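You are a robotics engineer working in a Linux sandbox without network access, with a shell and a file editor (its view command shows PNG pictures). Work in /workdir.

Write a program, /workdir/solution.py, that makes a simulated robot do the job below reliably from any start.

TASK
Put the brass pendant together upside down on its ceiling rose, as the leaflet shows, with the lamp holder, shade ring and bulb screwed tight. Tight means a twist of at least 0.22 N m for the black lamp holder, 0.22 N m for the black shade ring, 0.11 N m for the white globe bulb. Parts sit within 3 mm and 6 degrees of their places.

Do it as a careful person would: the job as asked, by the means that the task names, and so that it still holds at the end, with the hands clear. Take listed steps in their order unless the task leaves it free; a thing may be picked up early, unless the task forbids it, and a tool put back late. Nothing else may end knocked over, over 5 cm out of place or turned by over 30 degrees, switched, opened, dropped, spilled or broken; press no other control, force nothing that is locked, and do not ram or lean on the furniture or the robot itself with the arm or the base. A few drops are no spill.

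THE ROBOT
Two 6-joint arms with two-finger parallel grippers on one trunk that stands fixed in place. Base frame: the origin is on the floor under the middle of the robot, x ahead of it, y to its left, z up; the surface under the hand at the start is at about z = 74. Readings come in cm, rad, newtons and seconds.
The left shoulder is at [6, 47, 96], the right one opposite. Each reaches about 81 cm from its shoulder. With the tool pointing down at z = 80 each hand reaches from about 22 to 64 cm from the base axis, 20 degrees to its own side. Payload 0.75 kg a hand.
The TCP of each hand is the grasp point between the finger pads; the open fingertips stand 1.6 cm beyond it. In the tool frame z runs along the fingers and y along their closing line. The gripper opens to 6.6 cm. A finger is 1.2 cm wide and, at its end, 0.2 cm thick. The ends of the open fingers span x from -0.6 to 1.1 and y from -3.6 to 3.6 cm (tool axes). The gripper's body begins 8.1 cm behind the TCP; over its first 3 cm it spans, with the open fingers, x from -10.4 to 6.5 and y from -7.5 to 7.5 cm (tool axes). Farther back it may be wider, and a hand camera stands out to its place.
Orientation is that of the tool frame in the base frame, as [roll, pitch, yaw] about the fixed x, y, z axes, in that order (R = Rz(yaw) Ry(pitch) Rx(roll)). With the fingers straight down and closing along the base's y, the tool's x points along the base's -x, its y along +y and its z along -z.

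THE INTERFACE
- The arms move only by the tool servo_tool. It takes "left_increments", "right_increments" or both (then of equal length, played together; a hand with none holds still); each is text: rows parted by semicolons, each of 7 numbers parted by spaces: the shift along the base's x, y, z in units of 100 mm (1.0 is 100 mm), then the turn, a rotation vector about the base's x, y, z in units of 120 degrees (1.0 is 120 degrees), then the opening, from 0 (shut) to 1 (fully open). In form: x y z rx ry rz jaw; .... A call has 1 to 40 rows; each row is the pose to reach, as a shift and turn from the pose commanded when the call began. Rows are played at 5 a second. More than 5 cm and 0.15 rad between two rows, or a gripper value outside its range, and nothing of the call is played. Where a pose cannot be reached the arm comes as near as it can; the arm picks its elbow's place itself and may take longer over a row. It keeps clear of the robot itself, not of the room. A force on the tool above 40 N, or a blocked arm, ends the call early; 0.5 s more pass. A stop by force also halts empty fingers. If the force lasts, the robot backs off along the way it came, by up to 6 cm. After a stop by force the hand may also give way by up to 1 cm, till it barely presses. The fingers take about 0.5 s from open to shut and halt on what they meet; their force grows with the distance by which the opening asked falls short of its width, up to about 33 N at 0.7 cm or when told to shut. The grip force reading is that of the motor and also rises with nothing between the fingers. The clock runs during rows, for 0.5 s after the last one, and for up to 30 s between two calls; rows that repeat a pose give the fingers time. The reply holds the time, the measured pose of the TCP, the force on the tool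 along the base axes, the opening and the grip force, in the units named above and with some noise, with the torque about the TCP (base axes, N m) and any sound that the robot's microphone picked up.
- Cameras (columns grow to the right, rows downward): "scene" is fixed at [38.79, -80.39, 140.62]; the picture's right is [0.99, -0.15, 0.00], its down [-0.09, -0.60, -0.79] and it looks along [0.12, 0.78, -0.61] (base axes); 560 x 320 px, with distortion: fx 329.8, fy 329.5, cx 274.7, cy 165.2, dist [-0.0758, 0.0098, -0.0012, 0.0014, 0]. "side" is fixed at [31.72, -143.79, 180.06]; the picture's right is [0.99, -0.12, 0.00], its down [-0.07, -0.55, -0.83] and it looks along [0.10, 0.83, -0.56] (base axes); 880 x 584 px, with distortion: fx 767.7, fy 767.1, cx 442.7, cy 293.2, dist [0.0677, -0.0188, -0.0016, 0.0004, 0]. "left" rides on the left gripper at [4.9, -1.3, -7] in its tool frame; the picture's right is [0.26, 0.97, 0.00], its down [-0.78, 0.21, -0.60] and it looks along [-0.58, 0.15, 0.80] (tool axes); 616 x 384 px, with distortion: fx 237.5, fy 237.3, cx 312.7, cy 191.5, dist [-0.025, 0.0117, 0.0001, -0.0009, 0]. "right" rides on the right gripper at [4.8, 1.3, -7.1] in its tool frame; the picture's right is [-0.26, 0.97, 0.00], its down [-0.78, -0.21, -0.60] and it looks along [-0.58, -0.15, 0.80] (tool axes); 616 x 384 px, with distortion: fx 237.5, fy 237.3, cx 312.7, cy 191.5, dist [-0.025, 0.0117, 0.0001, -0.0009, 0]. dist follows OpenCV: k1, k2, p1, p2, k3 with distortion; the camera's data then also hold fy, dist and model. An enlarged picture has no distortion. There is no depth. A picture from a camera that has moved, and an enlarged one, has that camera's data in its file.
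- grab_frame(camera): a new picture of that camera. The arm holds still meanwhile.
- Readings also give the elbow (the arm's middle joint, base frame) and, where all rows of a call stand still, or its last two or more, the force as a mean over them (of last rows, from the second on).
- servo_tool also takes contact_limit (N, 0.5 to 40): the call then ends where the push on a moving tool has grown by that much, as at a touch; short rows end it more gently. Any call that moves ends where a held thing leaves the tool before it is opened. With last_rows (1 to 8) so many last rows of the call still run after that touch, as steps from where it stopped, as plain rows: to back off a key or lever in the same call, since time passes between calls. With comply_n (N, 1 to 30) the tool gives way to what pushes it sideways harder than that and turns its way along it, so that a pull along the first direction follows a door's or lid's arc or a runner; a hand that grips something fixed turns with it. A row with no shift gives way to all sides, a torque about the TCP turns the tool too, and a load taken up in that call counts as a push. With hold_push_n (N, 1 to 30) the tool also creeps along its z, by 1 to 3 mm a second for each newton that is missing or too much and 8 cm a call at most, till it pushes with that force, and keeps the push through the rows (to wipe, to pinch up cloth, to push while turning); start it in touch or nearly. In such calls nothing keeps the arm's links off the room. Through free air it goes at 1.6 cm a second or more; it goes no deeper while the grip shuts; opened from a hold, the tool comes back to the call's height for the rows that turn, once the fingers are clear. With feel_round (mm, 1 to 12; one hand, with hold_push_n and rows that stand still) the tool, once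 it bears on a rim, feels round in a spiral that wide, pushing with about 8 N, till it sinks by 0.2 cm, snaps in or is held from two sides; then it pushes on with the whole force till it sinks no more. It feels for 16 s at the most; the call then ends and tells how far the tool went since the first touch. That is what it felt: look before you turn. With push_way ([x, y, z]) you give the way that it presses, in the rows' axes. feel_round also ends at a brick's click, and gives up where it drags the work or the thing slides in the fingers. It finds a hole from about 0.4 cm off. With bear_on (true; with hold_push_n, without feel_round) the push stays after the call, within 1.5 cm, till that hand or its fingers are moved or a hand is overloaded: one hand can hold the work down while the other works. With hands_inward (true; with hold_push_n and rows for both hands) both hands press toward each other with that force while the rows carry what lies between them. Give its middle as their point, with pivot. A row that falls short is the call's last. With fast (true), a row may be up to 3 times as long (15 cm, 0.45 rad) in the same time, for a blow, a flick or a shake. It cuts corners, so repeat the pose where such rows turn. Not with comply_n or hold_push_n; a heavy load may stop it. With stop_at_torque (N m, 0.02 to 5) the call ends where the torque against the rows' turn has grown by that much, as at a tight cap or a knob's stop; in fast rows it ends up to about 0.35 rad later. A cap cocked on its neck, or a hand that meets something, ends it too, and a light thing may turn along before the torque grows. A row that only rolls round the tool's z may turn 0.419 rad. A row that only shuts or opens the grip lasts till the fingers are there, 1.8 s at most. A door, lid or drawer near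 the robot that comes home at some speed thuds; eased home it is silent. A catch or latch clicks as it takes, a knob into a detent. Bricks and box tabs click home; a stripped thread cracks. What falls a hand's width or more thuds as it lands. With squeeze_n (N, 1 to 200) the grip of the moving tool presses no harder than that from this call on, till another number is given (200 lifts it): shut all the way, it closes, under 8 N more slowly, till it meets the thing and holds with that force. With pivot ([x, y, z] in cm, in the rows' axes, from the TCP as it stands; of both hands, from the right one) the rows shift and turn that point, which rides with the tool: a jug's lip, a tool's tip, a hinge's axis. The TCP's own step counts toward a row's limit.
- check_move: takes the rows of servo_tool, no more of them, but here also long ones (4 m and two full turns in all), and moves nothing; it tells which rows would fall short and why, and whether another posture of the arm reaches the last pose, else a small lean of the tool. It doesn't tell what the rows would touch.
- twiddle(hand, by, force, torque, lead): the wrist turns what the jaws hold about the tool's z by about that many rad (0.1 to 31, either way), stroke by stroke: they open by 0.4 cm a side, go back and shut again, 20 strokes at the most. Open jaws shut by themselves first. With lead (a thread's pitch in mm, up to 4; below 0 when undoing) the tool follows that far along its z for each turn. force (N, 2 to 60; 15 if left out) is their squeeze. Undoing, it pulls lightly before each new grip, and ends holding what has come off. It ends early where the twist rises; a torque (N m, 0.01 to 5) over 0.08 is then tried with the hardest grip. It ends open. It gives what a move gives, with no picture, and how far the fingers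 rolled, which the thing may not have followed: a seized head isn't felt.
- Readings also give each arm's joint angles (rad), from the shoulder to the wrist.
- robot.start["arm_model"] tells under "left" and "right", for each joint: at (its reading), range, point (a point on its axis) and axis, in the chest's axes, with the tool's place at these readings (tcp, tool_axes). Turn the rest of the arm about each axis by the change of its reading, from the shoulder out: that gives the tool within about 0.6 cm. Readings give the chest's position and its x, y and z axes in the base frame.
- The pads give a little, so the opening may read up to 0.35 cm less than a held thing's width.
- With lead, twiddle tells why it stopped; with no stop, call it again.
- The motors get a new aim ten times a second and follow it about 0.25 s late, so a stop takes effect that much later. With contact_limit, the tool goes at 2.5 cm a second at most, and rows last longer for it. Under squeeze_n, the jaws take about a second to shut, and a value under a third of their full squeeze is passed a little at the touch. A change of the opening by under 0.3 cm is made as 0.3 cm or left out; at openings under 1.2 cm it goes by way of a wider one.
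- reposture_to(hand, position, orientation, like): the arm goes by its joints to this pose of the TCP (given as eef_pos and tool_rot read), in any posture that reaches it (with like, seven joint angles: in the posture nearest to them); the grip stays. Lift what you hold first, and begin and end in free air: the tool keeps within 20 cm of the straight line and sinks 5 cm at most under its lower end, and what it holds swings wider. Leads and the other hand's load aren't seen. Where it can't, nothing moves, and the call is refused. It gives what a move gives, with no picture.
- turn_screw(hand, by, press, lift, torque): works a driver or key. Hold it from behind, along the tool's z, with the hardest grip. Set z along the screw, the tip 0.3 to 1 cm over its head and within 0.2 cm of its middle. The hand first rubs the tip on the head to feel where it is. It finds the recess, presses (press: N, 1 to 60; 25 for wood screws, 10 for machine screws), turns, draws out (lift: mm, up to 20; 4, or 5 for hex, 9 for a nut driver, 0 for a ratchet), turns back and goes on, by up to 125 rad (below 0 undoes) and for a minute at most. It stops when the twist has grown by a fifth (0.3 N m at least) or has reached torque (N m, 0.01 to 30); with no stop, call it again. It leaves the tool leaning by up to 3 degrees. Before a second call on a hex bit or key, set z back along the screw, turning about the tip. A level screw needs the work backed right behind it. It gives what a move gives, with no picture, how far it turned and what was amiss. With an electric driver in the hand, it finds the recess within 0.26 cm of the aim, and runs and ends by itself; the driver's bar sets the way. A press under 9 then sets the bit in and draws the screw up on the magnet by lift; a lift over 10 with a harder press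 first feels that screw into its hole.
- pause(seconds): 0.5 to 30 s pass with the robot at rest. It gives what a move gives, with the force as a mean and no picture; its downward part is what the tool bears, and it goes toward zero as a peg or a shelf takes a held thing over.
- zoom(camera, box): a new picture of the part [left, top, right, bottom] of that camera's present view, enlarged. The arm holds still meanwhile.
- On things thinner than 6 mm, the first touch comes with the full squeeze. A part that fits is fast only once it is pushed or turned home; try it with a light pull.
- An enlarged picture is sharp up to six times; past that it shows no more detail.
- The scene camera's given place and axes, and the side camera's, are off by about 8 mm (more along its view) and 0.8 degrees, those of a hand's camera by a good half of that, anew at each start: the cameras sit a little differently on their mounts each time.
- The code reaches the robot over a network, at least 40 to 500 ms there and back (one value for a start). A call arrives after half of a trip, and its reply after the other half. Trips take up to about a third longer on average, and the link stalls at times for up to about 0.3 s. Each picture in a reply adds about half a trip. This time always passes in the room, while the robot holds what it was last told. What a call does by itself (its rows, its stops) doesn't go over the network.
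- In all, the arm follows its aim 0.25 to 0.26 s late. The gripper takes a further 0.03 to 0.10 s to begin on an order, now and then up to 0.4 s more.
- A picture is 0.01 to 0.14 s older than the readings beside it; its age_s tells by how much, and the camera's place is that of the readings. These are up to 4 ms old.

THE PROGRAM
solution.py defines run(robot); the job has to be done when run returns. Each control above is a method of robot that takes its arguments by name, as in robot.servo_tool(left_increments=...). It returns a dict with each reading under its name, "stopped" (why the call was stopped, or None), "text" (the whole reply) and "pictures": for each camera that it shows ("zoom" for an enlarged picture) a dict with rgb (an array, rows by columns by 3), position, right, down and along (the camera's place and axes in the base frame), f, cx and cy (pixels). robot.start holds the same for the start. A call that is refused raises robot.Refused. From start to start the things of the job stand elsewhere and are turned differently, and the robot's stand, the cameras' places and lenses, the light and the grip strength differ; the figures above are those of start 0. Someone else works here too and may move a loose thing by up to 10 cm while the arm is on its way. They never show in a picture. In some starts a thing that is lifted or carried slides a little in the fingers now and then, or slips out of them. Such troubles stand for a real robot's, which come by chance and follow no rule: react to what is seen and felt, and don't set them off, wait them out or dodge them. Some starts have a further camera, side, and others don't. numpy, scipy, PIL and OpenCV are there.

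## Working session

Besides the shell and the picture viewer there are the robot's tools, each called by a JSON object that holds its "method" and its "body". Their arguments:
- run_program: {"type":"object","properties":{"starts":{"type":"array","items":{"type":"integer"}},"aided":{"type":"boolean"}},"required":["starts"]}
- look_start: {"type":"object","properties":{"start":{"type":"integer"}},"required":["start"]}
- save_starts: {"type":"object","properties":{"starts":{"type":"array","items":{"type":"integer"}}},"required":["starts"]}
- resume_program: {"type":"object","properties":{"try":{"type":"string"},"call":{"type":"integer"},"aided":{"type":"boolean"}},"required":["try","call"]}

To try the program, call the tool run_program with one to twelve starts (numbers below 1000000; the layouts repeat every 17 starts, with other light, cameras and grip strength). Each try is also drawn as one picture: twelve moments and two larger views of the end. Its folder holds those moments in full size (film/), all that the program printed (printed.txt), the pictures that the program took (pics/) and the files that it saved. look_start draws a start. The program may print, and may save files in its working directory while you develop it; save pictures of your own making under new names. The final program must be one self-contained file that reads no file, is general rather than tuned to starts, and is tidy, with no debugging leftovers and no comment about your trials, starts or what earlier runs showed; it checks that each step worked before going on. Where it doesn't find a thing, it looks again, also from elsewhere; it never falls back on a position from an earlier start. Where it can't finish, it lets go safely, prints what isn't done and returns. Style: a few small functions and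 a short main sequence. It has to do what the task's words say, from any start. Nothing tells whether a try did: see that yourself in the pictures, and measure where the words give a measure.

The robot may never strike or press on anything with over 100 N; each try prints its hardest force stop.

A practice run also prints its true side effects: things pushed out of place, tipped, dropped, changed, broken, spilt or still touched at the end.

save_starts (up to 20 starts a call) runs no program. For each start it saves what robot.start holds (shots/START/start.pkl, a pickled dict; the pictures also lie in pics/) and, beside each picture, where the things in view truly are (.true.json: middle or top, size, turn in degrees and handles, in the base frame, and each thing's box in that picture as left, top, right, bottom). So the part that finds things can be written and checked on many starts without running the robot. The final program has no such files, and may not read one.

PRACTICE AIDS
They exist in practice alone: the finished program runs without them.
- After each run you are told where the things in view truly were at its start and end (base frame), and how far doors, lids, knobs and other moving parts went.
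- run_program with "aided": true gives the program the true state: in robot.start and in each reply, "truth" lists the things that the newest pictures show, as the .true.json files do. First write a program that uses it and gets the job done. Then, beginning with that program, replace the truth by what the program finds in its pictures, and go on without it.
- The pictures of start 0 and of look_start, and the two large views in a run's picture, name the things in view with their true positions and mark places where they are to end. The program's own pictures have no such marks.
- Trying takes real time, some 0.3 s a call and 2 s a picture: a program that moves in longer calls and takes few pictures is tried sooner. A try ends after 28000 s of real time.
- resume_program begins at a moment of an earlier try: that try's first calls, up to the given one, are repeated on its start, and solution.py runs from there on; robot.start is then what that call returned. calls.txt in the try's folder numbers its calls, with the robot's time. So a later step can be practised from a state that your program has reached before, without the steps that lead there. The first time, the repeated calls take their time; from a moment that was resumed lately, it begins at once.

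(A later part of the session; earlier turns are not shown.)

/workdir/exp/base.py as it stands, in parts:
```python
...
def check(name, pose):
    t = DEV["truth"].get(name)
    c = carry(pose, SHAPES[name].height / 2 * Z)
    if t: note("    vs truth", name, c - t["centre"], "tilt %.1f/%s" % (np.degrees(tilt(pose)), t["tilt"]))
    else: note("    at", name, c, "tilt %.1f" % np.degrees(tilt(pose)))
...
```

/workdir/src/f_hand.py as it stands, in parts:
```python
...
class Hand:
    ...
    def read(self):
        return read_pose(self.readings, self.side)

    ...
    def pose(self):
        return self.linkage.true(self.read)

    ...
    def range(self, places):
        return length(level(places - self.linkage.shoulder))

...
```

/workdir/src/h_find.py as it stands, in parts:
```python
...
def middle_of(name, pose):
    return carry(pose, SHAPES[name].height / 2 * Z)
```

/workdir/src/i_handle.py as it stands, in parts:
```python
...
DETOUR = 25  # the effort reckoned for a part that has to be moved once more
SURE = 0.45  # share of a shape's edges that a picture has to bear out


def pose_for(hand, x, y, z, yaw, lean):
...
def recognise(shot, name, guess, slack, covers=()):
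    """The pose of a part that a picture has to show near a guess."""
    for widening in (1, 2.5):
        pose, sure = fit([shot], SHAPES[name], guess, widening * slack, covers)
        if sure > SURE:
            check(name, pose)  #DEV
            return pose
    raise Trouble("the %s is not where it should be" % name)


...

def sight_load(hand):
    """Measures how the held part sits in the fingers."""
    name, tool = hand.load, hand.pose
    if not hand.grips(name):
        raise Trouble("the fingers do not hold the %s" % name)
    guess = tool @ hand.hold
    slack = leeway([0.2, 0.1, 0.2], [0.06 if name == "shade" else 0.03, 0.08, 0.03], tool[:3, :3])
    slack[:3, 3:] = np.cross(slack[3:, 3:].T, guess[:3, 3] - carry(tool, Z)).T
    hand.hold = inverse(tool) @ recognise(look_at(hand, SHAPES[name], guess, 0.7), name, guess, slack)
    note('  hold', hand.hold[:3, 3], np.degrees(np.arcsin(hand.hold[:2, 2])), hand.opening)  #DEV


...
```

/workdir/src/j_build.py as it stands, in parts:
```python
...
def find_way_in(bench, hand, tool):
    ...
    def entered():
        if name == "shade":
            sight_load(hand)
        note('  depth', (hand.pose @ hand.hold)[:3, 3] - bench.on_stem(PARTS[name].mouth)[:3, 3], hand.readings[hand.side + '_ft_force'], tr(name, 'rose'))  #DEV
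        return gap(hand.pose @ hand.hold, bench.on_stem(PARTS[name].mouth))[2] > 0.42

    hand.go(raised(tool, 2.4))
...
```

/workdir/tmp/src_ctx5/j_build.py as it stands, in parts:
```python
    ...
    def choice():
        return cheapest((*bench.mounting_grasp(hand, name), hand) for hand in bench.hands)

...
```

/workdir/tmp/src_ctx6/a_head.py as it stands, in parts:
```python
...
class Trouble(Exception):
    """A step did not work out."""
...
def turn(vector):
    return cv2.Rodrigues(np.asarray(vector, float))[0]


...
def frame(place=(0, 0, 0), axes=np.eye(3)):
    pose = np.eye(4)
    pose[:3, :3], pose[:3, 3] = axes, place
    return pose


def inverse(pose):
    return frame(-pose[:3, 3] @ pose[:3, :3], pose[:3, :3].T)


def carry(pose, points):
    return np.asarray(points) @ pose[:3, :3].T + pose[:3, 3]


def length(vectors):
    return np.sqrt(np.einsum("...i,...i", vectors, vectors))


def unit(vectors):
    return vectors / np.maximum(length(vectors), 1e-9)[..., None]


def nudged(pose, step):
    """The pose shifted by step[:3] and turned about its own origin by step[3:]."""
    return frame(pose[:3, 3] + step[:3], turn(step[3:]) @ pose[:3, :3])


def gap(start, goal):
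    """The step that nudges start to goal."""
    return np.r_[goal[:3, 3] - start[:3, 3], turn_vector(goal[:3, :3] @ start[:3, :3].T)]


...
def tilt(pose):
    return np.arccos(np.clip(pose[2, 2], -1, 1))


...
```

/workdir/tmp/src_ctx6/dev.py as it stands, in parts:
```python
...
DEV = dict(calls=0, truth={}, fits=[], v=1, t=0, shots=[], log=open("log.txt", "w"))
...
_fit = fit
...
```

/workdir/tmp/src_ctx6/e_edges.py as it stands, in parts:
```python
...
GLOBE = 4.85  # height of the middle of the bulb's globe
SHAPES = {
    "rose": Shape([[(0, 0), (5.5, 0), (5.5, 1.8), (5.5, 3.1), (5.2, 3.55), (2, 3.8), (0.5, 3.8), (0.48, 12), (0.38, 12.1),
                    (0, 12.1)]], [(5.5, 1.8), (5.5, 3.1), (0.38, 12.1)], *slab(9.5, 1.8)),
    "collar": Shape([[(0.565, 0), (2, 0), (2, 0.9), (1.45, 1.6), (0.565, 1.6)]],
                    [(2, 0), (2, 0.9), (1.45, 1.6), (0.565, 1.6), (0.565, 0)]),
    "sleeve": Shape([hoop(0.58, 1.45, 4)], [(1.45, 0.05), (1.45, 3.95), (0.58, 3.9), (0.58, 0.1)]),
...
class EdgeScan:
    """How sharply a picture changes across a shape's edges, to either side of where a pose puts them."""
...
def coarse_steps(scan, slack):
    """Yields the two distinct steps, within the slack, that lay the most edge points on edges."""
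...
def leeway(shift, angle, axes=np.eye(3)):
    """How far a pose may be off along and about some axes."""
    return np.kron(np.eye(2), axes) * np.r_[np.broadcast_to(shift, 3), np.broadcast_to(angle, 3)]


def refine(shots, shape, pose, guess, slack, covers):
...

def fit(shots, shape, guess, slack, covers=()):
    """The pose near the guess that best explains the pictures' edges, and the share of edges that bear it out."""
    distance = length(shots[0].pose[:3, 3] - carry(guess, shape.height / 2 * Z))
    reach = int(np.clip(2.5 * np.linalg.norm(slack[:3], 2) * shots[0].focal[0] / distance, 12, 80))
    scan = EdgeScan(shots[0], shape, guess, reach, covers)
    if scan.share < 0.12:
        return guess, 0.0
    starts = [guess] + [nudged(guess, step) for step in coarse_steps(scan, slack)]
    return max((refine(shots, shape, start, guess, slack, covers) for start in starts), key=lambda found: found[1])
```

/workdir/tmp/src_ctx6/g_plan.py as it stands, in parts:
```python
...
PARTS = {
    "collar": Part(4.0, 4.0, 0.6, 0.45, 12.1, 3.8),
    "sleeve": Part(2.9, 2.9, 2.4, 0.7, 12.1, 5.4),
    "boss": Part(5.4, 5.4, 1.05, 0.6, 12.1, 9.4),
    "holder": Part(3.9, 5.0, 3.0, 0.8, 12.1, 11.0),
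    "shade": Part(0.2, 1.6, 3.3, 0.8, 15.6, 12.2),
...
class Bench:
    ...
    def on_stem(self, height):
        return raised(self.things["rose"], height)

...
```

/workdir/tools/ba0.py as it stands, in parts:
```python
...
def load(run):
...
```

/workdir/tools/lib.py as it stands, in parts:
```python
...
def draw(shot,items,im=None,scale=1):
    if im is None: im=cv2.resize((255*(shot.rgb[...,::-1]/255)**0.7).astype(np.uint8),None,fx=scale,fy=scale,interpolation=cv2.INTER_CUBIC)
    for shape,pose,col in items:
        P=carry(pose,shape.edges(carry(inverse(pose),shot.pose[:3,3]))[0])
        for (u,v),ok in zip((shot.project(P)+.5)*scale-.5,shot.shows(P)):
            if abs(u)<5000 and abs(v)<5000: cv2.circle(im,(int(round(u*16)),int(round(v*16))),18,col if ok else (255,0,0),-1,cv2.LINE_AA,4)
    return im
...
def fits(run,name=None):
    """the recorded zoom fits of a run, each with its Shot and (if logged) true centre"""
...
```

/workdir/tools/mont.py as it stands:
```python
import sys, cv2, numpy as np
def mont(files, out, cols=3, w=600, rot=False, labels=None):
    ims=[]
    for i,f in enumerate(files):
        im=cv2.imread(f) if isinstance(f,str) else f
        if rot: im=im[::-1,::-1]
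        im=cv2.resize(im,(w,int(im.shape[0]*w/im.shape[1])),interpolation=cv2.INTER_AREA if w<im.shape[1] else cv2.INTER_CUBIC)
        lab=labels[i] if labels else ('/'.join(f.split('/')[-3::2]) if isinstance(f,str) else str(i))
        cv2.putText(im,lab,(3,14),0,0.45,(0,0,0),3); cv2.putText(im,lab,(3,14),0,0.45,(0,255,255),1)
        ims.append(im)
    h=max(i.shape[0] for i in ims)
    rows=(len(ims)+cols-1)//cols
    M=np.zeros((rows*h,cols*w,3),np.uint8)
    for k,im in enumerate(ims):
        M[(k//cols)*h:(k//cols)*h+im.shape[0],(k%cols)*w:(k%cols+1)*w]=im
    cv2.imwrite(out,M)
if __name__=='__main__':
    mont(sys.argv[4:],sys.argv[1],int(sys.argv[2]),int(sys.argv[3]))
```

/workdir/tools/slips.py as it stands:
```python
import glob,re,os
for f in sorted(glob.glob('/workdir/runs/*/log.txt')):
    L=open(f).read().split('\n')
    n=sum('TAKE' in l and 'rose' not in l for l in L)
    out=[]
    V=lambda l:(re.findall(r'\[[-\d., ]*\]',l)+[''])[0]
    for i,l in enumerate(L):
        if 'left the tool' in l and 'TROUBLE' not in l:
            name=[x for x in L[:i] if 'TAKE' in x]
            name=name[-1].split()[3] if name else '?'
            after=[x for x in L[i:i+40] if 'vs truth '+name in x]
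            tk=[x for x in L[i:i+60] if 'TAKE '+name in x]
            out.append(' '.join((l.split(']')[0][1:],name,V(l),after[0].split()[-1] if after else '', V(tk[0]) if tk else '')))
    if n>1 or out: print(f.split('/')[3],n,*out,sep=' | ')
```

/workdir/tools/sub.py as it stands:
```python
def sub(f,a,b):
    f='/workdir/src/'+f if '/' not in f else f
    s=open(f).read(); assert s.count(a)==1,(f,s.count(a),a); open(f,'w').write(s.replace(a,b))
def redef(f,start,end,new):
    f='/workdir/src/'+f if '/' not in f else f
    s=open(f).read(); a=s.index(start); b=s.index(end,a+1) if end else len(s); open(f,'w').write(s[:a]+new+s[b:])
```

View /workdir/runs/033_start85/film.png

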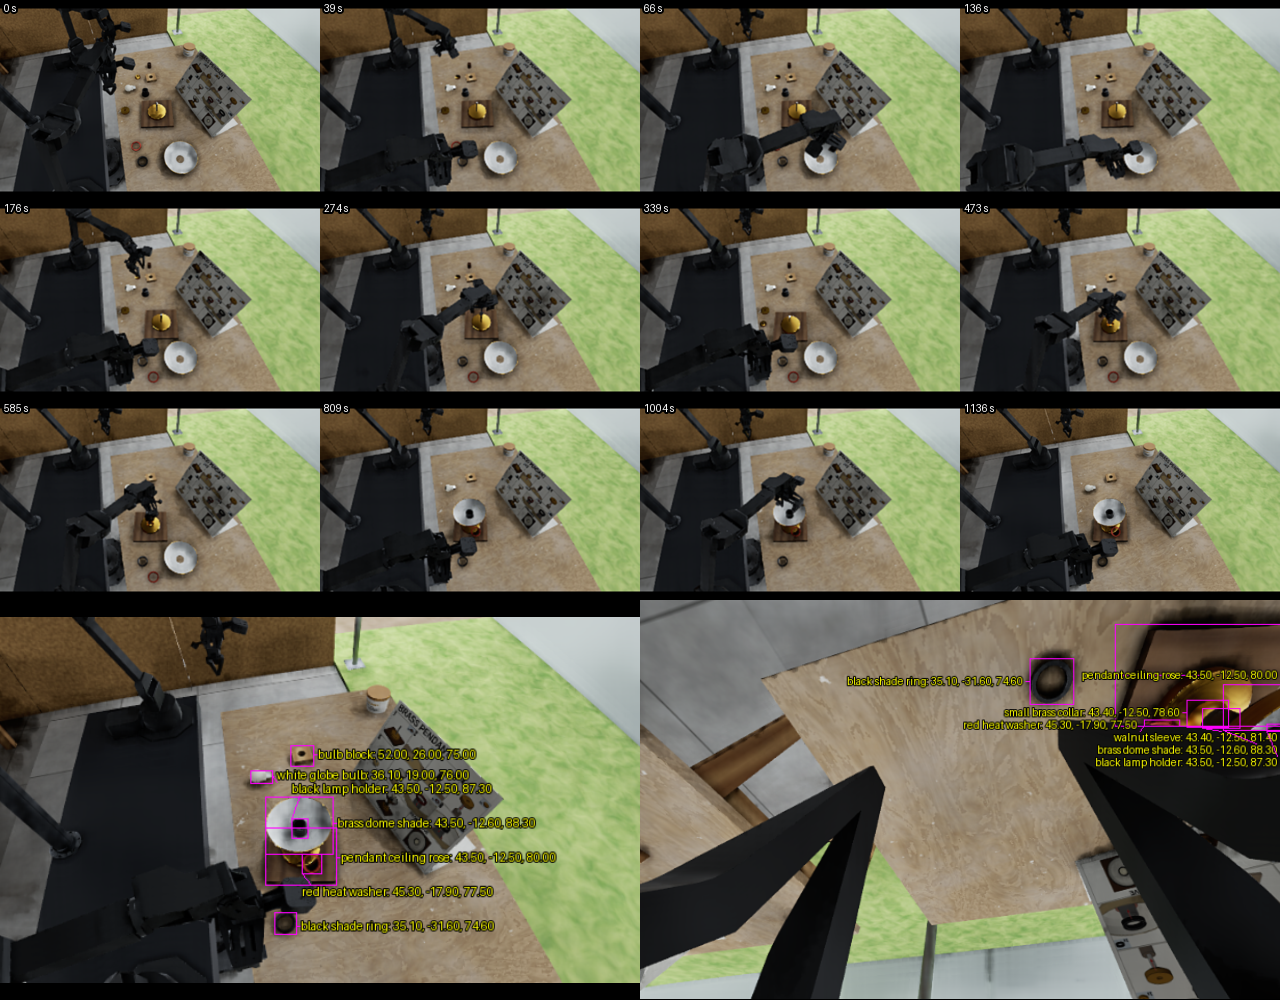

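```bash
cd /workdir && cat tools/lib.py; python3 tools/slips.py | grep "| .* |" | cut -c1-170
```

```text
import sys,time,pickle,glob,json,os; sys.path.insert(0,'/workdir/tools')
from mont import mont
for _f in sorted(glob.glob('/workdir/src/[a-y]_*.py')): exec(compile(open(_f).read(),_f,'exec'))
note=lambda *a,**k: print(*a)
np.set_printoptions(suppress=True,linewidth=200,precision=2)
def draw(shot,items,im=None,scale=1):
    if im is None: im=cv2.resize((255*(shot.rgb[...,::-1]/255)**0.7).astype(np.uint8),None,fx=scale,fy=scale,interpolation=cv2.INTER_CUBIC)
    for shape,pose,col in items:
        P=carry(pose,shape.edges(carry(inverse(pose),shot.pose[:3,3]))[0])
        for (u,v),ok in zip((shot.project(P)+.5)*scale-.5,shot.shows(P)):
            if abs(u)<5000 and abs(v)<5000: cv2.circle(im,(int(round(u*16)),int(round(v*16))),18,col if ok else (255,0,0),-1,cv2.LINE_AA,4)
    return im
def pic(f):
    d=json.load(open(f[:-4]+'.json')); d['rgb']=cv2.imread(f)[...,::-1]; return d
def linkages(n):
    st=pickle.load(open(f'/workdir/shots/{n}/start.pkl','rb'))
    return {s:Linkage(np.add(st['arm_model'][s]['point'][1],st['chest position']),inverse(read_pose(st,s))@camera_frame(st['pictures'][s])) for s in('left','right')}
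def survey(run,n=None):
    d=pickle.load(open(f'/workdir/runs/{run}/dev.pkl','rb')); 
    if 'links' in d:
        K={s:Linkage(*l) for s,l in zip(('left','right'),d['links'])}
    else: K=linkages(int(run.split('start')[1]))
    for k,f in zip(K.values(),d['flaws']): k.flaws=f
    fs=sorted(glob.glob(f'/workdir/runs/{run}/pics/*_left.png')+glob.glob(f'/workdir/runs/{run}/pics/*_right.png'),key=lambda f:int(os.path.basename(f).split('_')[0]))[:n]
    S=[Shot(pic(f),K[f.split('_')[-1][:-4]]) for f in fs]
    for s,f in zip(S,fs): s.file=f
    return d,K,S
def runname(n): return os.path.basename(glob.glob(f'/workdir/runs/01[67]_start{n}')[0])
def true_poses(T):
    W={}
    for n,t in T.items():
        R=turn(np.radians(t["yaw"])*Z); W[n]=frame([*t["centre"][:2],TABLE],R)
        if n=="leaflet":
            R=turn(np.radians(t["yaw"]+90)*Z); W[n]=frame(W[n][:3,3]-9.65*R[:,0],R)
    return W
import re
def fits(run,name=None):
    """the recorded zoom fits of a run, each with its Shot and (if logged) true centre"""
    D=f'/workdir/runs/{run}'; d=pickle.load(open(D+'/dev.pkl','rb'))
    K=[Linkage(*l) for l in d['links']]
    for k,f in zip(K,d['flaws']): k.flaws=f
    idx={}
    for j in glob.glob(D+'/pics/*zoom*.json'):
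        m=json.load(open(j)); idx.setdefault((round(m['f'],1),round(m['cx'],1),round(m['cy'],1)),[]).append(j[:-5]+'.png')
    log=open(D+'/log.txt').read().split('\n')
    for F in d['fits']:
        if name and F['name'] not in name.split(): continue
        s=F['shots'][0]; c=[f for f in idx.get((round(s['f'],1),round(s['c'][0],1),round(s['c'][1],1)),[]) if abs(cv2.imread(f).astype(float).sum()-s['sum'])<1]
        if not c: continue
        p=pic(c[0]); F['shot']=min((Shot(p,k,s['opening']) for k in K),key=lambda S:abs(S.pose-s['pose']).sum())
        F['call']=int(F['file'].split('_')[1]); L=[l for l in log if l.startswith('[%d '%F['call'])]
        F['kind']='hold' if any(' hold [' in l for l in L) else 'seated' if any(' seated ' in l for l in L) else 'table'
        e=[l for l in L if 'vs truth' in l]; F['true']=None
        if e and F['name'] in SHAPES and F['name'] in e[0]: F['true']=middle_of(F['name'],F['pose'])-np.array(re.findall(r'\[([^\[\]]*)\]',e[0])[1].split(),float)
        F['cov']=[(SHAPES[n],q) for n,q in F['covers'] if n in SHAPES]
        yield F
def bench_at(run,call=None):
    d=pickle.load(open(f'/workdir/runs/{run}/dev.pkl','rb')); s=d['saves'][call] if call else d
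    st=pickle.load(open('/workdir/shots/0/start.pkl','rb'))
    class R: start=st
    b=Bench([Hand(R,k,dict(st)) for k in('left','right')])
    for h,f,l,o in zip(b.hands,s['flaws'],s['links'],s['hands']): h.linkage.flaws=f; h.linkage.shoulder,h.linkage.mount=l; h.jaw,h.load,h.hold,h.wood=o
    vars(b).update(s['bench']); b.room=s['room']/10
    return b
def surveys(run):
    """the 22-picture surveys of a run"""
    d,K,S=survey(run); k=''.join(s.file.split('_')[-1][0] for s in S)
    return d,[S[m.start():m.end()] for m in re.finditer('l{11}r{11}',k)]
def topview(shots,h,cell=.25):
    g=plane(cell,TABLE+h); acc=0; W=0
    for s in shots:
        r=g-np.float32(s.pose[:3,3]); w=((r[...,2]/length(r)**2)**2*s.shows(g))[...,None]; acc=acc+w*sample(s.rgb,s.project(g)); W=W+w
    return (acc/(W+1e-12))[::-1,::-1,::-1].astype(np.uint8).copy()
CANDS=[]
009_start8 | 0 | 21 403s ? [36.59, 1.56, 88.46]  
011_start3 | 5 | 167 327s holder [45.21, 5.15, 94.55]   | run_path>.Trouble: the right hand was stopped in row 8 (right hand): the held thing left the tool; the commanded
012_start3 | 1 | 168 324s holder [45.18, 4.76, 94.16]   | run_path>.Trouble: the right hand was stopped in row 9 (right hand): the held thing left the tool; the commanded
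014_start3 | 2 | 199 621s shade [59.43, -33.02, 95.76]   | 201 621s shade   
018_start2 | 14 | 175 305s boss [30.7, -2.09, 78.06] 0.0/0 [30.23 -2.44 76.04] | 558 918s bulb [32.54, -1.68, 90.19] 78.0/78 [41.72 -9.65 76.53]
020_start34 | 2 | 148 292s rose [45.55, -7.22, 79.7] 0.0/0 [47.74 -5.91 80.24] | 211 410s rose [44.81, -8.1, 79.64] 0.0/0 [47.06 -6.57 80.25] | 278 548s rose [43.76, -9.5
020_start45 | 8 | 68 152s rose [31.09, -3.28, 79.6] 0.0/0 [37.13 -1.62 80.24] | 135 287s rose [33.54, -3.82, 79.44] 0.0/0 
021_start50 | 10 | 129 208s rose [45.66, -6.27, 80.7] 0.0/0 [47.31 -5.19 80.23]
022_start3 | 11 | 88 175s collar [59.6, 8.12, 85.16] 0.0/0 [59.22  7.88 75.93]
022_start35 | 9 | 264 431s holder [41.08, -14.7, 89.07] 0.7/0 
025_start59 | 10 | 313 457s holder [26.78, 0.8, 91.84] 99.0/99 [ 27.05 -14.52  76.97]
026_start47 | 16 | 515 835s holder [39.67, -1.55, 80.62] 0.0/0 [39.24 -1.65 77.86]
027_start65 | 9 | 323 516s holder [36.04, -6.38, 88.85] 0.2/0 
027_start72 | 12 | 378 595s shade [55.86, -40.9, 87.77] 0.0/0 [ 54.54 -39.95  78.06]
029_start70 | 0 | 625 844s ? [48.04, -19.19, 88.21]  
031_start66 | 5 | 158 324s collar [36.28, 13.63, 86.36] 0.0/0 [36.79 15.57 75.92]
033_start85 | 9 | 533 767s washer [42.96, -15.77, 96.59] 0.2/32 
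```

```bash
cd /workdir && cat > tools/holdstat.py <<'EOF'
import sys; sys.path.insert(0,'/workdir/tools')
from lib import *
rows=[]
for run in sys.argv[2:]:
    log=open(f'/workdir/runs/{run}/log.txt').read().split('\n')
    for F in fits(run):
        if F['kind']!='hold' or F['name'] not in SHAPES: continue
        n=F['name']; sh=SHAPES[n]
        L=[l for l in log if l.startswith('[%d '%F['call']) and 'vs truth '+n in l]
        tt=float(L[0].split('/')[-1]) if L else np.nan
        out=[]
        for w in (1,2.5):
            p,q=fit([F['shot']],sh,F['guess'],w*F['slack'])
            out.append((q,np.degrees(tilt(p))-tt,*(middle_of(n,p)-F['true'] if F['true'] is not None else [np.nan]*3)))
        rows.append((run,F['call'],n,np.array(out)))
pickle.dump(rows,open(sys.argv[1],'wb'))
EOF
OMP_NUM_THREADS=1 python3 tools/holdstat.py tmp/h1.pkl $(ls runs | grep ^027) & OMP_NUM_THREADS=1 python3 tools/holdstat.py tmp/h2.pkl $(ls runs | grep ^033); wait
python3 - <<'EOF'
import pickle,numpy as np
np.set_printoptions(suppress=True,linewidth=200,precision=2)
R=pickle.load(open('/workdir/tmp/h1.pkl','rb'))+pickle.load(open('/workdir/tmp/h2.pkl','rb'))
for n in 'collar sleeve boss holder shade washer ring bulb'.split():
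    A=np.array([r[3] for r in R if r[2]==n])
    print(n,len(A),'q',np.percentile(A[:,0,0],[0,5,50]),np.percentile(A[:,1,0],[0,5,50]),'rms',np.sqrt(np.nanmean(A[:,0,1:]**2,0)),np.sqrt(np.nanmean(A[:,1,1:]**2,0)))
for r in R:
    if r[3][1,0]>r[3][0,0]+0.04 or abs(r[3][0,1])>3.5: print(*r[:3],r[3][0],r[3][1])
EOF
```

```text
collar 62 q [0.68 0.69 0.78] [0.68 0.69 0.78] rms [0.39 0.11 0.13 0.07] [0.4  0.11 0.13 0.07]
sleeve 62 q [0.69 0.71 0.8 ] [0.61 0.7  0.8 ] rms [0.93 0.1  0.14 0.07] [0.92 0.11 0.14 0.07]
boss 56 q [0.74 0.78 0.87] [0.74 0.78 0.87] rms [0.43 0.1  0.15 0.08] [0.43 0.1  0.15 0.08]
holder 50 q [0.72 0.72 0.78] [0.72 0.72 0.78] rms [0.8  0.11 0.15 0.08] [0.8  0.11 0.15 0.08]
shade 73 q [0.63 0.67 0.87] [0.63 0.68 0.88] rms [0.52 0.12 0.2  0.1 ] [0.53 0.12 0.2  0.1 ]
washer 63 q [0.69 0.71 0.75] [0.69 0.71 0.75] rms [0.53 0.13 0.15 0.09] [0.54 0.13 0.15 0.09]
ring 46 q [0.52 0.54 0.58] [0.52 0.55 0.59] rms [0.82 0.14 0.15 0.07] [1.14 0.14 0.15 0.07]
bulb 59 q [0.46 0.65 0.74] [0.46 0.66 0.75] rms [1.35 0.12 0.14 0.07] [0.97 0.14 0.14 0.08]
027_start63 458 shade [ 0.73 -0.03  0.18 -0.09  0.01] [ 0.91 -0.09  0.11 -0.33 -0.14]
027_start64 615 bulb [ 0.71  0.25 -0.08 -0.08  0.05] [ 0.76  1.16 -0.07 -0.08  0.04]
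027_start66 335 shade [ 0.65  1.59  0.18 -0.07  0.1 ] [ 0.92 -0.2   0.05  0.09  0.  ]
027_start70 378 shade [ 0.66 -0.42  0.    0.24  0.22] [ 0.9   0.1   0.03 -0.02  0.09]
033_start77 638 bulb [ 0.46 -7.99  0.35 -0.04  0.02] [0.46 1.73 0.55 0.18 0.03]
033_start78 420 shade [ 0.66  0.25  0.02  0.23 -0.05] [ 0.92 -0.54 -0.08  0.17 -0.02]
033_start84 204 sleeve [ 0.74 -0.26  0.04 -0.35 -0.26] [ 0.78 -0.28  0.01 -0.31 -0.23]
```

```bash
cd /workdir && cat > tmp/t1.py <<'EOF'
import sys; sys.path.insert(0,'/workdir/tools')
from lib import *
F=[F for F in fits('033_start77','bulb') if F['call']==638][0]; sh=SHAPES['bulb']; S=F['shot']; tool=S.tool; g=F['guess']
ims=[]
def slk(t,r):
    s=leeway(t,r,tool[:3,:3]); s[:3,3:]=np.cross(s[3:,3:].T,g[:3,3]-carry(tool,Z)).T; return s
for t,r in (([.2,.1,.2],[.03,.08,.03]),([.5,.25,.5],[.075,.2,.075]),([.2,.1,.2],.08),([.3,.1,.3],.12),([.5,.25,.5],.2)):
    p,q=fit([S],sh,g,slk(t,r)); h=inverse(tool)@p
    print(t,r,round(q,2),np.degrees(tilt(p)).round(1),middle_of('bulb',p)-F['true'],carry(h,GLOBE*Z),np.degrees(np.arcsin(h[:2,2])))
    ims.append(draw(S,[(sh,p,(0,255,0))]))
    p,q=fit([S],sh,p,slk(t,r)); h=inverse(tool)@p
    print('   again',round(q,2),np.degrees(tilt(p)).round(1),middle_of('bulb',p)-F['true'],carry(h,GLOBE*Z),np.degrees(np.arcsin(h[:2,2])))
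print('guess',carry(inverse(tool)@g,GLOBE*Z),middle_of('bulb',g)-F['true'],np.degrees(tilt(g)))
rng=np.random.default_rng(0); best=[]
for i in range(40):
    s=slk([.3,.1,.3],.12); p,q=refine([S],sh,nudged(g,s@rng.normal(size=6)),g,s,()); best.append((q,p))
q,p=max(best,key=lambda b:b[0]); h=inverse(tool)@p
print('multi',np.sort([b[0] for b in best])[-6:],np.degrees(tilt(p)).round(1),middle_of('bulb',p)-F['true'],carry(h,GLOBE*Z),np.degrees(np.arcsin(h[:2,2])))
ims.append(draw(S,[(sh,p,(0,255,0)),(sh,g,(0,0,255))]))
cv2.imwrite('/workdir/tmp/m.png',np.vstack([np.hstack([i[:,120:500] for i in ims[:3]]),np.hstack([i[:,120:500] for i in ims[3:]])]))
EOF
python3 tmp/t1.py
```

```text
[0.2, 0.1, 0.2] [0.03, 0.08, 0.03] 0.46 1.0 [ 0.35 -0.04  0.02] [0.51 0.07 0.69] [-58.65   1.72]
   again 0.48 2.7 [ 0.33 -0.02  0.02] [0.51 0.09 0.67] [-58.55   3.38]
[0.5, 0.25, 0.5] [0.075, 0.2, 0.075] 0.48 11.6 [0.53 0.21 0.03] [0.54 0.08 0.66] [-69.72  -2.01]
   again 0.47 11.9 [0.53 0.21 0.04] [0.54 0.08 0.66] [-69.99  -2.03]
[0.2, 0.1, 0.2] 0.08 0.8 9.4 [ 0.17 -0.02  0.04] [0.51 0.08 0.68] [-55.47   9.94]
   again 0.8 9.6 [ 0.17 -0.02  0.04] [0.51 0.09 0.68] [-55.35  10.11]
[0.3, 0.1, 0.3] 0.12 0.79 9.5 [ 0.17 -0.02  0.04] [0.51 0.08 0.68] [-55.39  10.04]
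   again 0.78 9.6 [ 0.17 -0.02  0.04] [0.51 0.09 0.68] [-55.35  10.14]
[0.5, 0.25, 0.5] 0.2 0.8 9.6 [ 0.17 -0.02  0.04] [0.51 0.09 0.68] [-55.37  10.09]
   again 0.8 9.6 [ 0.17 -0.02  0.04] [0.51 0.09 0.68] [-55.35  10.12]
guess [ 0.04 -0.06  0.59] [ 0.18 -0.17  0.46] 0.34819821638704623
multi [0.48 0.5  0.52 0.58 0.61 0.79] 9.5 [ 0.17 -0.02  0.04] [0.51 0.08 0.68] [-55.38  10.06]
```

View /workdir/tmp/m.png

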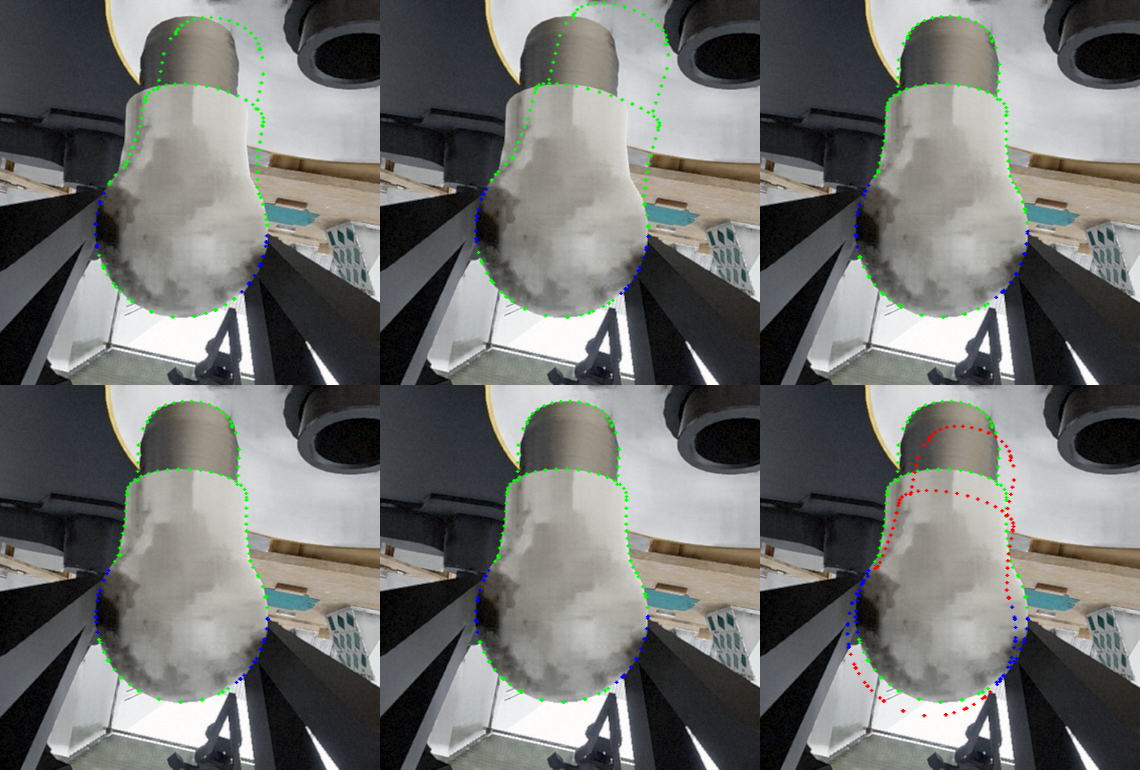

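```bash
cd /workdir && cat > tools/slidetest.py <<'EOF'
import sys; sys.path.insert(0,'/workdir/tools')
from lib import *
rows=[]; rng=np.random.default_rng(1)
for run in sys.argv[2:]:
    for F in fits(run):
        if F['kind']!='hold' or F['name'] not in SHAPES or F['q']<.5: continue
        n=F['name']; sh=SHAPES[n]; S=F['shot']; tool=S.tool
        P=fit([S],sh,F['pose'],2*F['slack'])[0]
        for rep in range(3 if n=='bulb' else 1):
            a=rng.uniform(0,7); ax=unit(rng.normal(size=3)) if n=='bulb' else Y*rng.choice([-1,1])
            g=tool@frame(Z+.55*np.array([np.cos(a),0,np.sin(a)]),turn(ax*(.2 if n!='shade' else .1)))@frame(-Z)@inverse(tool)@P
            out=[]
            for t,r in (([.2,.1,.2],[.03,.08,.03]),([.5,.25,.5],[.075,.2,.075]),([.2,.1,.2],.06),([.35,.17,.35],.1),([.5,.25,.5],.15)):
                s=leeway(t,r,tool[:3,:3]); s[:3,3:]=np.cross(s[3:,3:].T,g[:3,3]-carry(tool,Z)).T
                p,q=fit([S],sh,g,s)
                out.append((q,np.degrees(np.arccos(min(1,p[:3,2]@P[:3,2]))),length(p[:3,3]-P[:3,3])))
            rows.append((run,F['call'],n,np.array(out)))
pickle.dump(rows,open(sys.argv[1],'wb'))
EOF
time (OMP_NUM_THREADS=1 python3 tools/slidetest.py tmp/h1.pkl $(ls runs | grep ^027) & OMP_NUM_THREADS=1 python3 tools/slidetest.py tmp/h2.pkl $(ls runs | grep ^033); wait)
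cat > tmp/ev.py <<'EOF'
import pickle,numpy as np
np.set_printoptions(suppress=True,linewidth=200,precision=2)
R=pickle.load(open('/workdir/tmp/h1.pkl','rb'))+pickle.load(open('/workdir/tmp/h2.pkl','rb'))
for n in 'collar sleeve boss holder shade washer ring bulb'.split():
    A=np.array([r[3] for r in R if r[2]==n]); bad=(A[...,1]>3.5)|(A[...,2]>.2); i=np.arange(len(A))
    def rate(k): return '%d/%d'%((bad[i,k]&(A[i,k,0]>.45)).sum(),(A[i,k,0]<=.45).sum())
    print(n,len(A),'each',bad.sum(0),'old',rate((A[:,0,0]<.45)*1),'best01',rate(A[:,:2,0].argmax(1)),'best234',rate(2+A[:,2:,0].argmax(1)),'all',rate(A[:,:,0].argmax(1)))
EOF
python3 tmp/ev.py
```

```text
collar 62 each [24  7 35 13  7] old 3/5 best01 1/5 best234 0/5 all 0/4
sleeve 62 each [35 15 58 33 30] old 15/4 best01 10/4 best234 19/11 all 10/4
boss 56 each [22  4 29 12  5] old 3/2 best01 2/2 best234 1/2 all 0/1
holder 50 each [34 15 39 29 27] old 21/0 best01 11/0 best234 17/5 all 11/0
shade 73 each [36  7 37  8  7] old 36/0 best01 10/0 best234 6/0 all 7/0
washer 63 each [26  0 36  5  1] old 16/0 best01 0/0 best234 0/1 all 0/0
ring 46 each [31  6 43 15 10] old 5/6 best01 0/6 best234 2/7 all 0/4
bulb 174 each [109  80  87  56  48] old 68/30 best01 45/30 best234 35/3 all 31/3
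real	3m3.768s
user	5m46.926s
sys	0m2.834s
```

```bash
cd /workdir && cat > tmp/t2.py <<'EOF'
import sys; sys.path.insert(0,'/workdir/tools')
from lib import *
n=0
for f in sorted(glob.glob('/workdir/runs/0[23]*/log.txt')):
    prev=None; out=[]
    for l in open(f):
        if ' TAKE ' in l: prev=None; name=l.split()[3]
        if ' hold [' in l:
            v=re.findall(r'\[([^\[\]]*)\]',l); p=np.array(v[1].split(),float); a=np.array(v[2].split(),float)
            ax=np.sin(np.radians(a)); ax=np.r_[ax,-np.sqrt(max(0,1-ax@ax))]; p=p+PARTS[name].grip*ax
            if prev is not None:
                n+=1
                if (length(p-prev[0])>.3 or length(a-prev[1])>4) and (name!='shade' or length(a-prev[1])>5): out.append('%s %s %s %s'%(l.split()[0][1:],name,(p-prev[0]).round(1),(a-prev[1]).round()))
            prev=p,a
    if out: print(f.split('/')[3],*out,sep=' | ')
print(n)
EOF
python3 tmp/t2.py | sed 's/  */ /g' | cut -c1-330
```

```text
022_start2 | 368 holder [0.2 0. 0.1] [7. 1.]
027_start66 | 135 sleeve [ 0.2 -0. 0.3] [ 1. -1.]
027_start68 | 364 holder [ 0.3 -0. 0.2] [-0. 1.]
027_start72 | 692 bulb [ 0.1 -0. -0.2] [5. 2.]
033_start75 | 493 washer [0. 0.1 0.5] [-1. -0.]
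033_start77 | 638 bulb [0.5 0.1 0.1] [-0. 1.]
033_start79 | 187 sleeve [ 0.2 -0.1 0.2] [-0. 0.]
033_start81 | 536 bulb [0.2 0. 0.3] [-1. 1.]
033_start85 | 373 holder [0.2 0. 0.2] [-0. -0.]
468
```

```bash
cd /workdir && cat > tools/slidetest.py <<'EOF'
import sys; sys.path.insert(0,'/workdir/tools')
from lib import *
rows=[]; rng=np.random.default_rng(1)
def fit2(shots,shape,guess,slack,seeds,k=1.0,covers=()):
    distance = length(shots[0].pose[:3, 3] - carry(guess, shape.height / 2 * Z))
    reach = int(np.clip(2.5 * np.linalg.norm(k*slack[:3], 2) * shots[0].focal[0] / distance, 12, 80))
    starts=[guess]
    for seed in seeds:
        seed=nudged(guess,slack@seed); scan=EdgeScan(shots[0],shape,seed,reach,covers)
        if scan.share>=.12: starts+=[nudged(seed,s) for s in coarse_steps(scan,k*slack)]
    return max((refine(shots, shape, start, guess, slack, covers) for start in starts), key=lambda found: found[1])
E=np.eye(6); AX=np.vstack([0*E[:1],E,-E])
CO=np.array([np.zeros(6)]+[(a,0,b,a*b,c,a*c) for a,b,c in itertools.product((-1,1),repeat=3)],float)
for run in sys.argv[2:]:
    for F in fits(run):
        if F['kind']!='hold' or F['name'] not in SHAPES or F['q']<.5: continue
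        n=F['name']; sh=SHAPES[n]; S=F['shot']; tool=S.tool
        if n not in('bulb','sleeve','holder') and rng.random()<.6: continue
        P=fit([S],sh,F['pose'],2*F['slack'])[0]
        a=rng.uniform(0,7); ax=unit(rng.normal(size=3)) if n=='bulb' else Y*rng.choice([-1,1])
        g=tool@frame(Z+.55*np.array([np.cos(a),0,np.sin(a)]),turn(ax*(.2 if n!='shade' else .1)))@frame(-Z)@inverse(tool)@P
        s=leeway([.4,.15,.4],.14 if n in('bulb','shade') else [.04,.14,.04],tool[:3,:3]); s[:3,3:]=np.cross(s[3:,3:].T,g[:3,3]-carry(tool,Z)).T
        out=[]
        for seeds,k in ((AX,1),(CO,1),(CO,.5)):
            t=time.time(); p,q=fit2([S],sh,g,s,seeds,k)
            out.append((q,np.degrees(np.arccos(min(1,p[:3,2]@P[:3,2]))),length(p[:3,3]-P[:3,3]),time.time()-t,F['q']))
        rows.append((run,F['call'],n,np.array(out)))
pickle.dump(rows,open(sys.argv[1],'wb'))
EOF
time (OMP_NUM_THREADS=1 python3 tools/slidetest.py tmp/h1.pkl $(ls runs | grep ^027) & OMP_NUM_THREADS=1 python3 tools/slidetest.py tmp/h2.pkl $(ls runs | grep ^033); wait)
cat > tmp/ev.py <<'EOF'
import pickle,numpy as np
np.set_printoptions(suppress=True,linewidth=200,precision=2)
R=pickle.load(open('/workdir/tmp/h1.pkl','rb'))+pickle.load(open('/workdir/tmp/h2.pkl','rb'))
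for n in 'collar sleeve boss holder shade washer ring bulb'.split():
    A=np.array([r[3] for r in R if r[2]==n]); bad=(A[...,1]>3.5)|(A[...,2]>.2)
    print(n,len(A),'wrong accepted',(bad&(A[...,0]>.45)).sum(0),'of them worse than ref',(bad&(A[...,0]>.45)&(A[...,0]<A[...,4]-.02)).sum(0),'rejected',(A[...,0]<=.45).sum(0),'time',A[...,3].mean(0))
EOF
python3 tmp/ev.py
```

```text
collar 28 wrong accepted [0 0 0] of them worse than ref [0 0 0] rejected [0 0 0] time [0.93 0.65 0.5 ]
sleeve 62 wrong accepted [1 0 2] of them worse than ref [1 0 2] rejected [0 0 0] time [0.6  0.43 0.38]
boss 18 wrong accepted [0 0 0] of them worse than ref [0 0 0] rejected [0 0 0] time [0.82 0.57 0.51]
holder 50 wrong accepted [0 0 1] of them worse than ref [0 0 1] rejected [0 0 0] time [1.21 0.83 0.71]
shade 31 wrong accepted [4 1 3] of them worse than ref [0 0 2] rejected [0 0 0] time [0.57 0.41 0.41]
washer 25 wrong accepted [0 0 0] of them worse than ref [0 0 0] rejected [0 0 0] time [1.07 0.74 0.56]
ring 18 wrong accepted [1 1 1] of them worse than ref [0 0 0] rejected [0 0 0] time [0.99 0.7  0.5 ]
bulb 58 wrong accepted [2 2 1] of them worse than ref [1 1 1] rejected [0 0 0] time [1.1  0.77 0.71]
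real	5m46.834s
user	11m15.994s
sys	0m4.241s
```

```bash
cd /workdir && python3 - <<'EOF'
import sys; sys.path.insert(0,'tools')
from sub import sub, redef
redef('e_edges.py', 'def fit(', None, '''def fit(shots, shape, guess, slack, covers=(), thorough=False):
    """The pose near the guess that best explains the pictures' edges, and the share of edges that bear it out."""
    distance = length(shots[0].pose[:3, 3] - carry(guess, shape.height / 2 * Z))
    reach = int(np.clip(2.5 * np.linalg.norm(slack[:3], 2) * shots[0].focal[0] / distance, 12, 80))
    starts = []
    for seed in [guess] + [nudged(guess, step) for step in (*slack.T, *-slack.T) if thorough]:
        scan = EdgeScan(shots[0], shape, seed, reach, covers)
        if scan.share > 0.12:
            starts += [seed] + [nudged(seed, step) for step in coarse_steps(scan, slack)]
    fits = [refine(shots, shape, start, guess, slack, covers) for start in starts]
    return max(fits, key=lambda found: found[1], default=(guess, 0.0))


''')
sub('i_handle.py', '''    for widening in (1, 2.5):
        pose, sure = fit([shot], SHAPES[name], guess, widening * slack, covers)
        if sure > SURE:
            check(name, pose)  #DEV
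            return pose
    raise Trouble("the %s is not where it should be" % name)
''', '''    pose, sure = fit([shot], SHAPES[name], guess, slack, covers, thorough=True)
    if sure < SURE:
        raise Trouble("the %s is not where it should be" % name)
    check(name, pose)  #DEV
    return pose
''')
sub('i_handle.py', '''    slack = leeway([0.2, 0.1, 0.2], [0.06 if name == "shade" else 0.03, 0.08, 0.03], tool[:3, :3])
''', '''    sway = SWAY.get(name, 0.04)
    slack = leeway([0.4, 0.15, 0.4], [sway, 0.14, sway], tool[:3, :3])
''')
sub('i_handle.py', 'def sight_load(hand):', 'def sight_load(hand, covers=()):')
sub('i_handle.py', 'guess, 0.7), name, guess, slack)', 'guess, 0.8), name, guess, slack, covers)')
sub('i_handle.py', '''SURE = 0.45  # share of a shape's edges that a picture has to bear out
''', '''SURE = 0.45  # share of a shape's edges that a picture has to bear out
SWAY = {"shade": 0.08, "bulb": 0.14}  # the parts that the pads do not hold square, and how far they may swing
''')
sub('j_build.py', '''        if name == "shade":
            sight_load(hand)
''', '''        if name in SWAY:
            sight_load(hand, [(SHAPES["holder"], bench.things["holder"])])
''')
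sub('j_build.py', '''        return gap(hand.pose @ hand.hold, bench.on_stem(PARTS[name].mouth))[2] > 0.42
''', '''        part = hand.pose @ hand.hold
        return gap(part, bench.on_stem(PARTS[name].mouth))[2] > 0.42 and (name != "bulb" or tilt(part) < 0.08)
''')
sub('dev.py', 'def fit(shots, shape, guess, slack, covers=()):\n    pose, q = _fit(shots, shape, guess, slack, covers)', 'def fit(shots, shape, guess, slack, covers=(), thorough=False):\n    pose, q = _fit(shots, shape, guess, slack, covers, thorough)')
EOF
cat > tools/holdstat.py <<'EOF'
import sys; sys.path.insert(0,'/workdir/tools')
from lib import *
rows=[]
for run in sys.argv[2:]:
    log=open(f'/workdir/runs/{run}/log.txt').read().split('\n')
    for i,F in enumerate(fits(run)):
        if F['kind']=='seated' or F['name'] not in SHAPES or F['true'] is None: continue
        n=F['name']; sh=SHAPES[n]; tool=F['shot'].tool; g=F['guess']
        if n not in('shade','bulb','ring') and i%2: continue
        L=[l for l in log if l.startswith('[%d '%F['call']) and 'vs truth '+n in l]
        tt=float(L[0].split('/')[-1]) if L else np.nan
        s=F['slack']
        if F['kind']=='hold':
            sway = SWAY.get(n, 0.04); s = leeway([0.4, 0.15, 0.4], [sway, 0.14, sway], tool[:3, :3]); s[:3,3:]=np.cross(s[3:,3:].T,g[:3,3]-carry(tool,Z)).T
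        out=[(q,np.degrees(tilt(p))-tt,*(middle_of(n,p)-F['true'])) for p,q in ((F['pose'],F['q']),fit([F['shot']],sh,g,s,[c for c in F['cov'] if length(c[1][:3,3]-g[:3,3])<12],True))]
        rows.append((run,F['call'],n,np.array(out),F['kind']))
pickle.dump(rows,open(sys.argv[1],'wb'))
EOF
time (OMP_NUM_THREADS=1 python3 tools/holdstat.py tmp/h1.pkl $(ls runs | grep ^027) & OMP_NUM_THREADS=1 python3 tools/holdstat.py tmp/h2.pkl $(ls runs | grep ^033); wait)
cat > tmp/ev.py <<'EOF'
import pickle,numpy as np
np.set_printoptions(suppress=True,linewidth=200,precision=2)
R=pickle.load(open('/workdir/tmp/h1.pkl','rb'))+pickle.load(open('/workdir/tmp/h2.pkl','rb'))
for k in('hold','table'):
  for n in 'collar sleeve boss holder shade washer ring bulb'.split():
    A=np.array([r[3] for r in R if r[2]==n and r[4]==k])
    print(k,n,len(A),'q',np.percentile(A[:,0,0],[0,5,50]),np.percentile(A[:,1,0],[0,5,50]),'rms',np.sqrt(np.nanmean(A[:,0,1:]**2,0)),np.sqrt(np.nanmean(A[:,1,1:]**2,0)))
for r in R:
    if abs(r[3][1,2:]-r[3][0,2:]).max()>.2 or abs(r[3][1,1])>3: print(*r[:3],r[4],r[3][0],r[3][1])
EOF
python3 tmp/ev.py
```

```text
hold collar 31 q [0.68 0.69 0.77] [0.68 0.69 0.77] rms [0.41 0.11 0.14 0.08] [0.42 0.11 0.14 0.08]
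hold sleeve 31 q [0.69 0.7  0.79] [0.69 0.72 0.8 ] rms [0.97 0.1  0.14 0.07] [0.84 0.11 0.14 0.07]
hold boss 28 q [0.74 0.77 0.87] [0.74 0.77 0.87] rms [0.42 0.11 0.14 0.08] [0.41 0.11 0.14 0.08]
hold holder 25 q [0.72 0.72 0.77] [0.72 0.72 0.77] rms [0.82 0.12 0.15 0.09] [0.82 0.12 0.15 0.09]
hold shade 73 q [0.63 0.67 0.87] [0.66 0.71 0.89] rms [0.52 0.12 0.2  0.1 ] [0.43 0.12 0.2  0.1 ]
hold washer 31 q [0.71 0.72 0.75] [0.71 0.72 0.75] rms [0.5  0.14 0.16 0.1 ] [0.49 0.14 0.16 0.1 ]
hold ring 46 q [0.52 0.54 0.58] [0.53 0.54 0.59] rms [0.82 0.14 0.15 0.07] [1.01 0.14 0.15 0.07]
hold bulb 59 q [0.46 0.65 0.74] [0.65 0.68 0.74] rms [1.35 0.12 0.14 0.07] [0.92 0.11 0.14 0.08]
table collar 26 q [0.7  0.7  0.74] [0.7  0.7  0.74] rms [0.   0.11 0.11 0.07] [0.   0.11 0.11 0.07]
table sleeve 26 q [0.72 0.73 0.82] [0.73 0.73 0.82] rms [0.   0.1  0.13 0.07] [0.   0.1  0.13 0.07]
table boss 23 q [0.79 0.8  0.86] [0.79 0.8  0.86] rms [0.   0.11 0.15 0.07] [0.   0.11 0.15 0.07]
table holder 20 q [0.67 0.67 0.78] [0.67 0.67 0.78] rms [0.   0.12 0.13 0.08] [0.   0.12 0.13 0.08]
table shade 28 q [0.88 0.88 0.93] [0.88 0.89 0.93] rms [0.   0.14 0.27 0.1 ] [0.   0.14 0.27 0.1 ]
table washer 15 q [0.73 0.75 0.79] [0.74 0.75 0.79] rms [0.   0.12 0.14 0.17] [0.   0.12 0.14 0.17]
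table ring 23 q [0.64 0.64 0.69] [0.64 0.65 0.69] rms [0.   0.16 0.17 0.06] [0.   0.16 0.17 0.06]
table bulb 35 q [0.72 0.77 0.83] [0.73 0.78 0.83] rms [0.   0.13 0.15 0.06] [0.   0.13 0.15 0.06]
033_start77 521 ring hold [ 0.6   0.67  0.13 -0.17  0.16] [ 0.6   3.26  0.14 -0.18  0.15]
real	4m56.458s
user	9m23.887s
sys	0m3.605s
```

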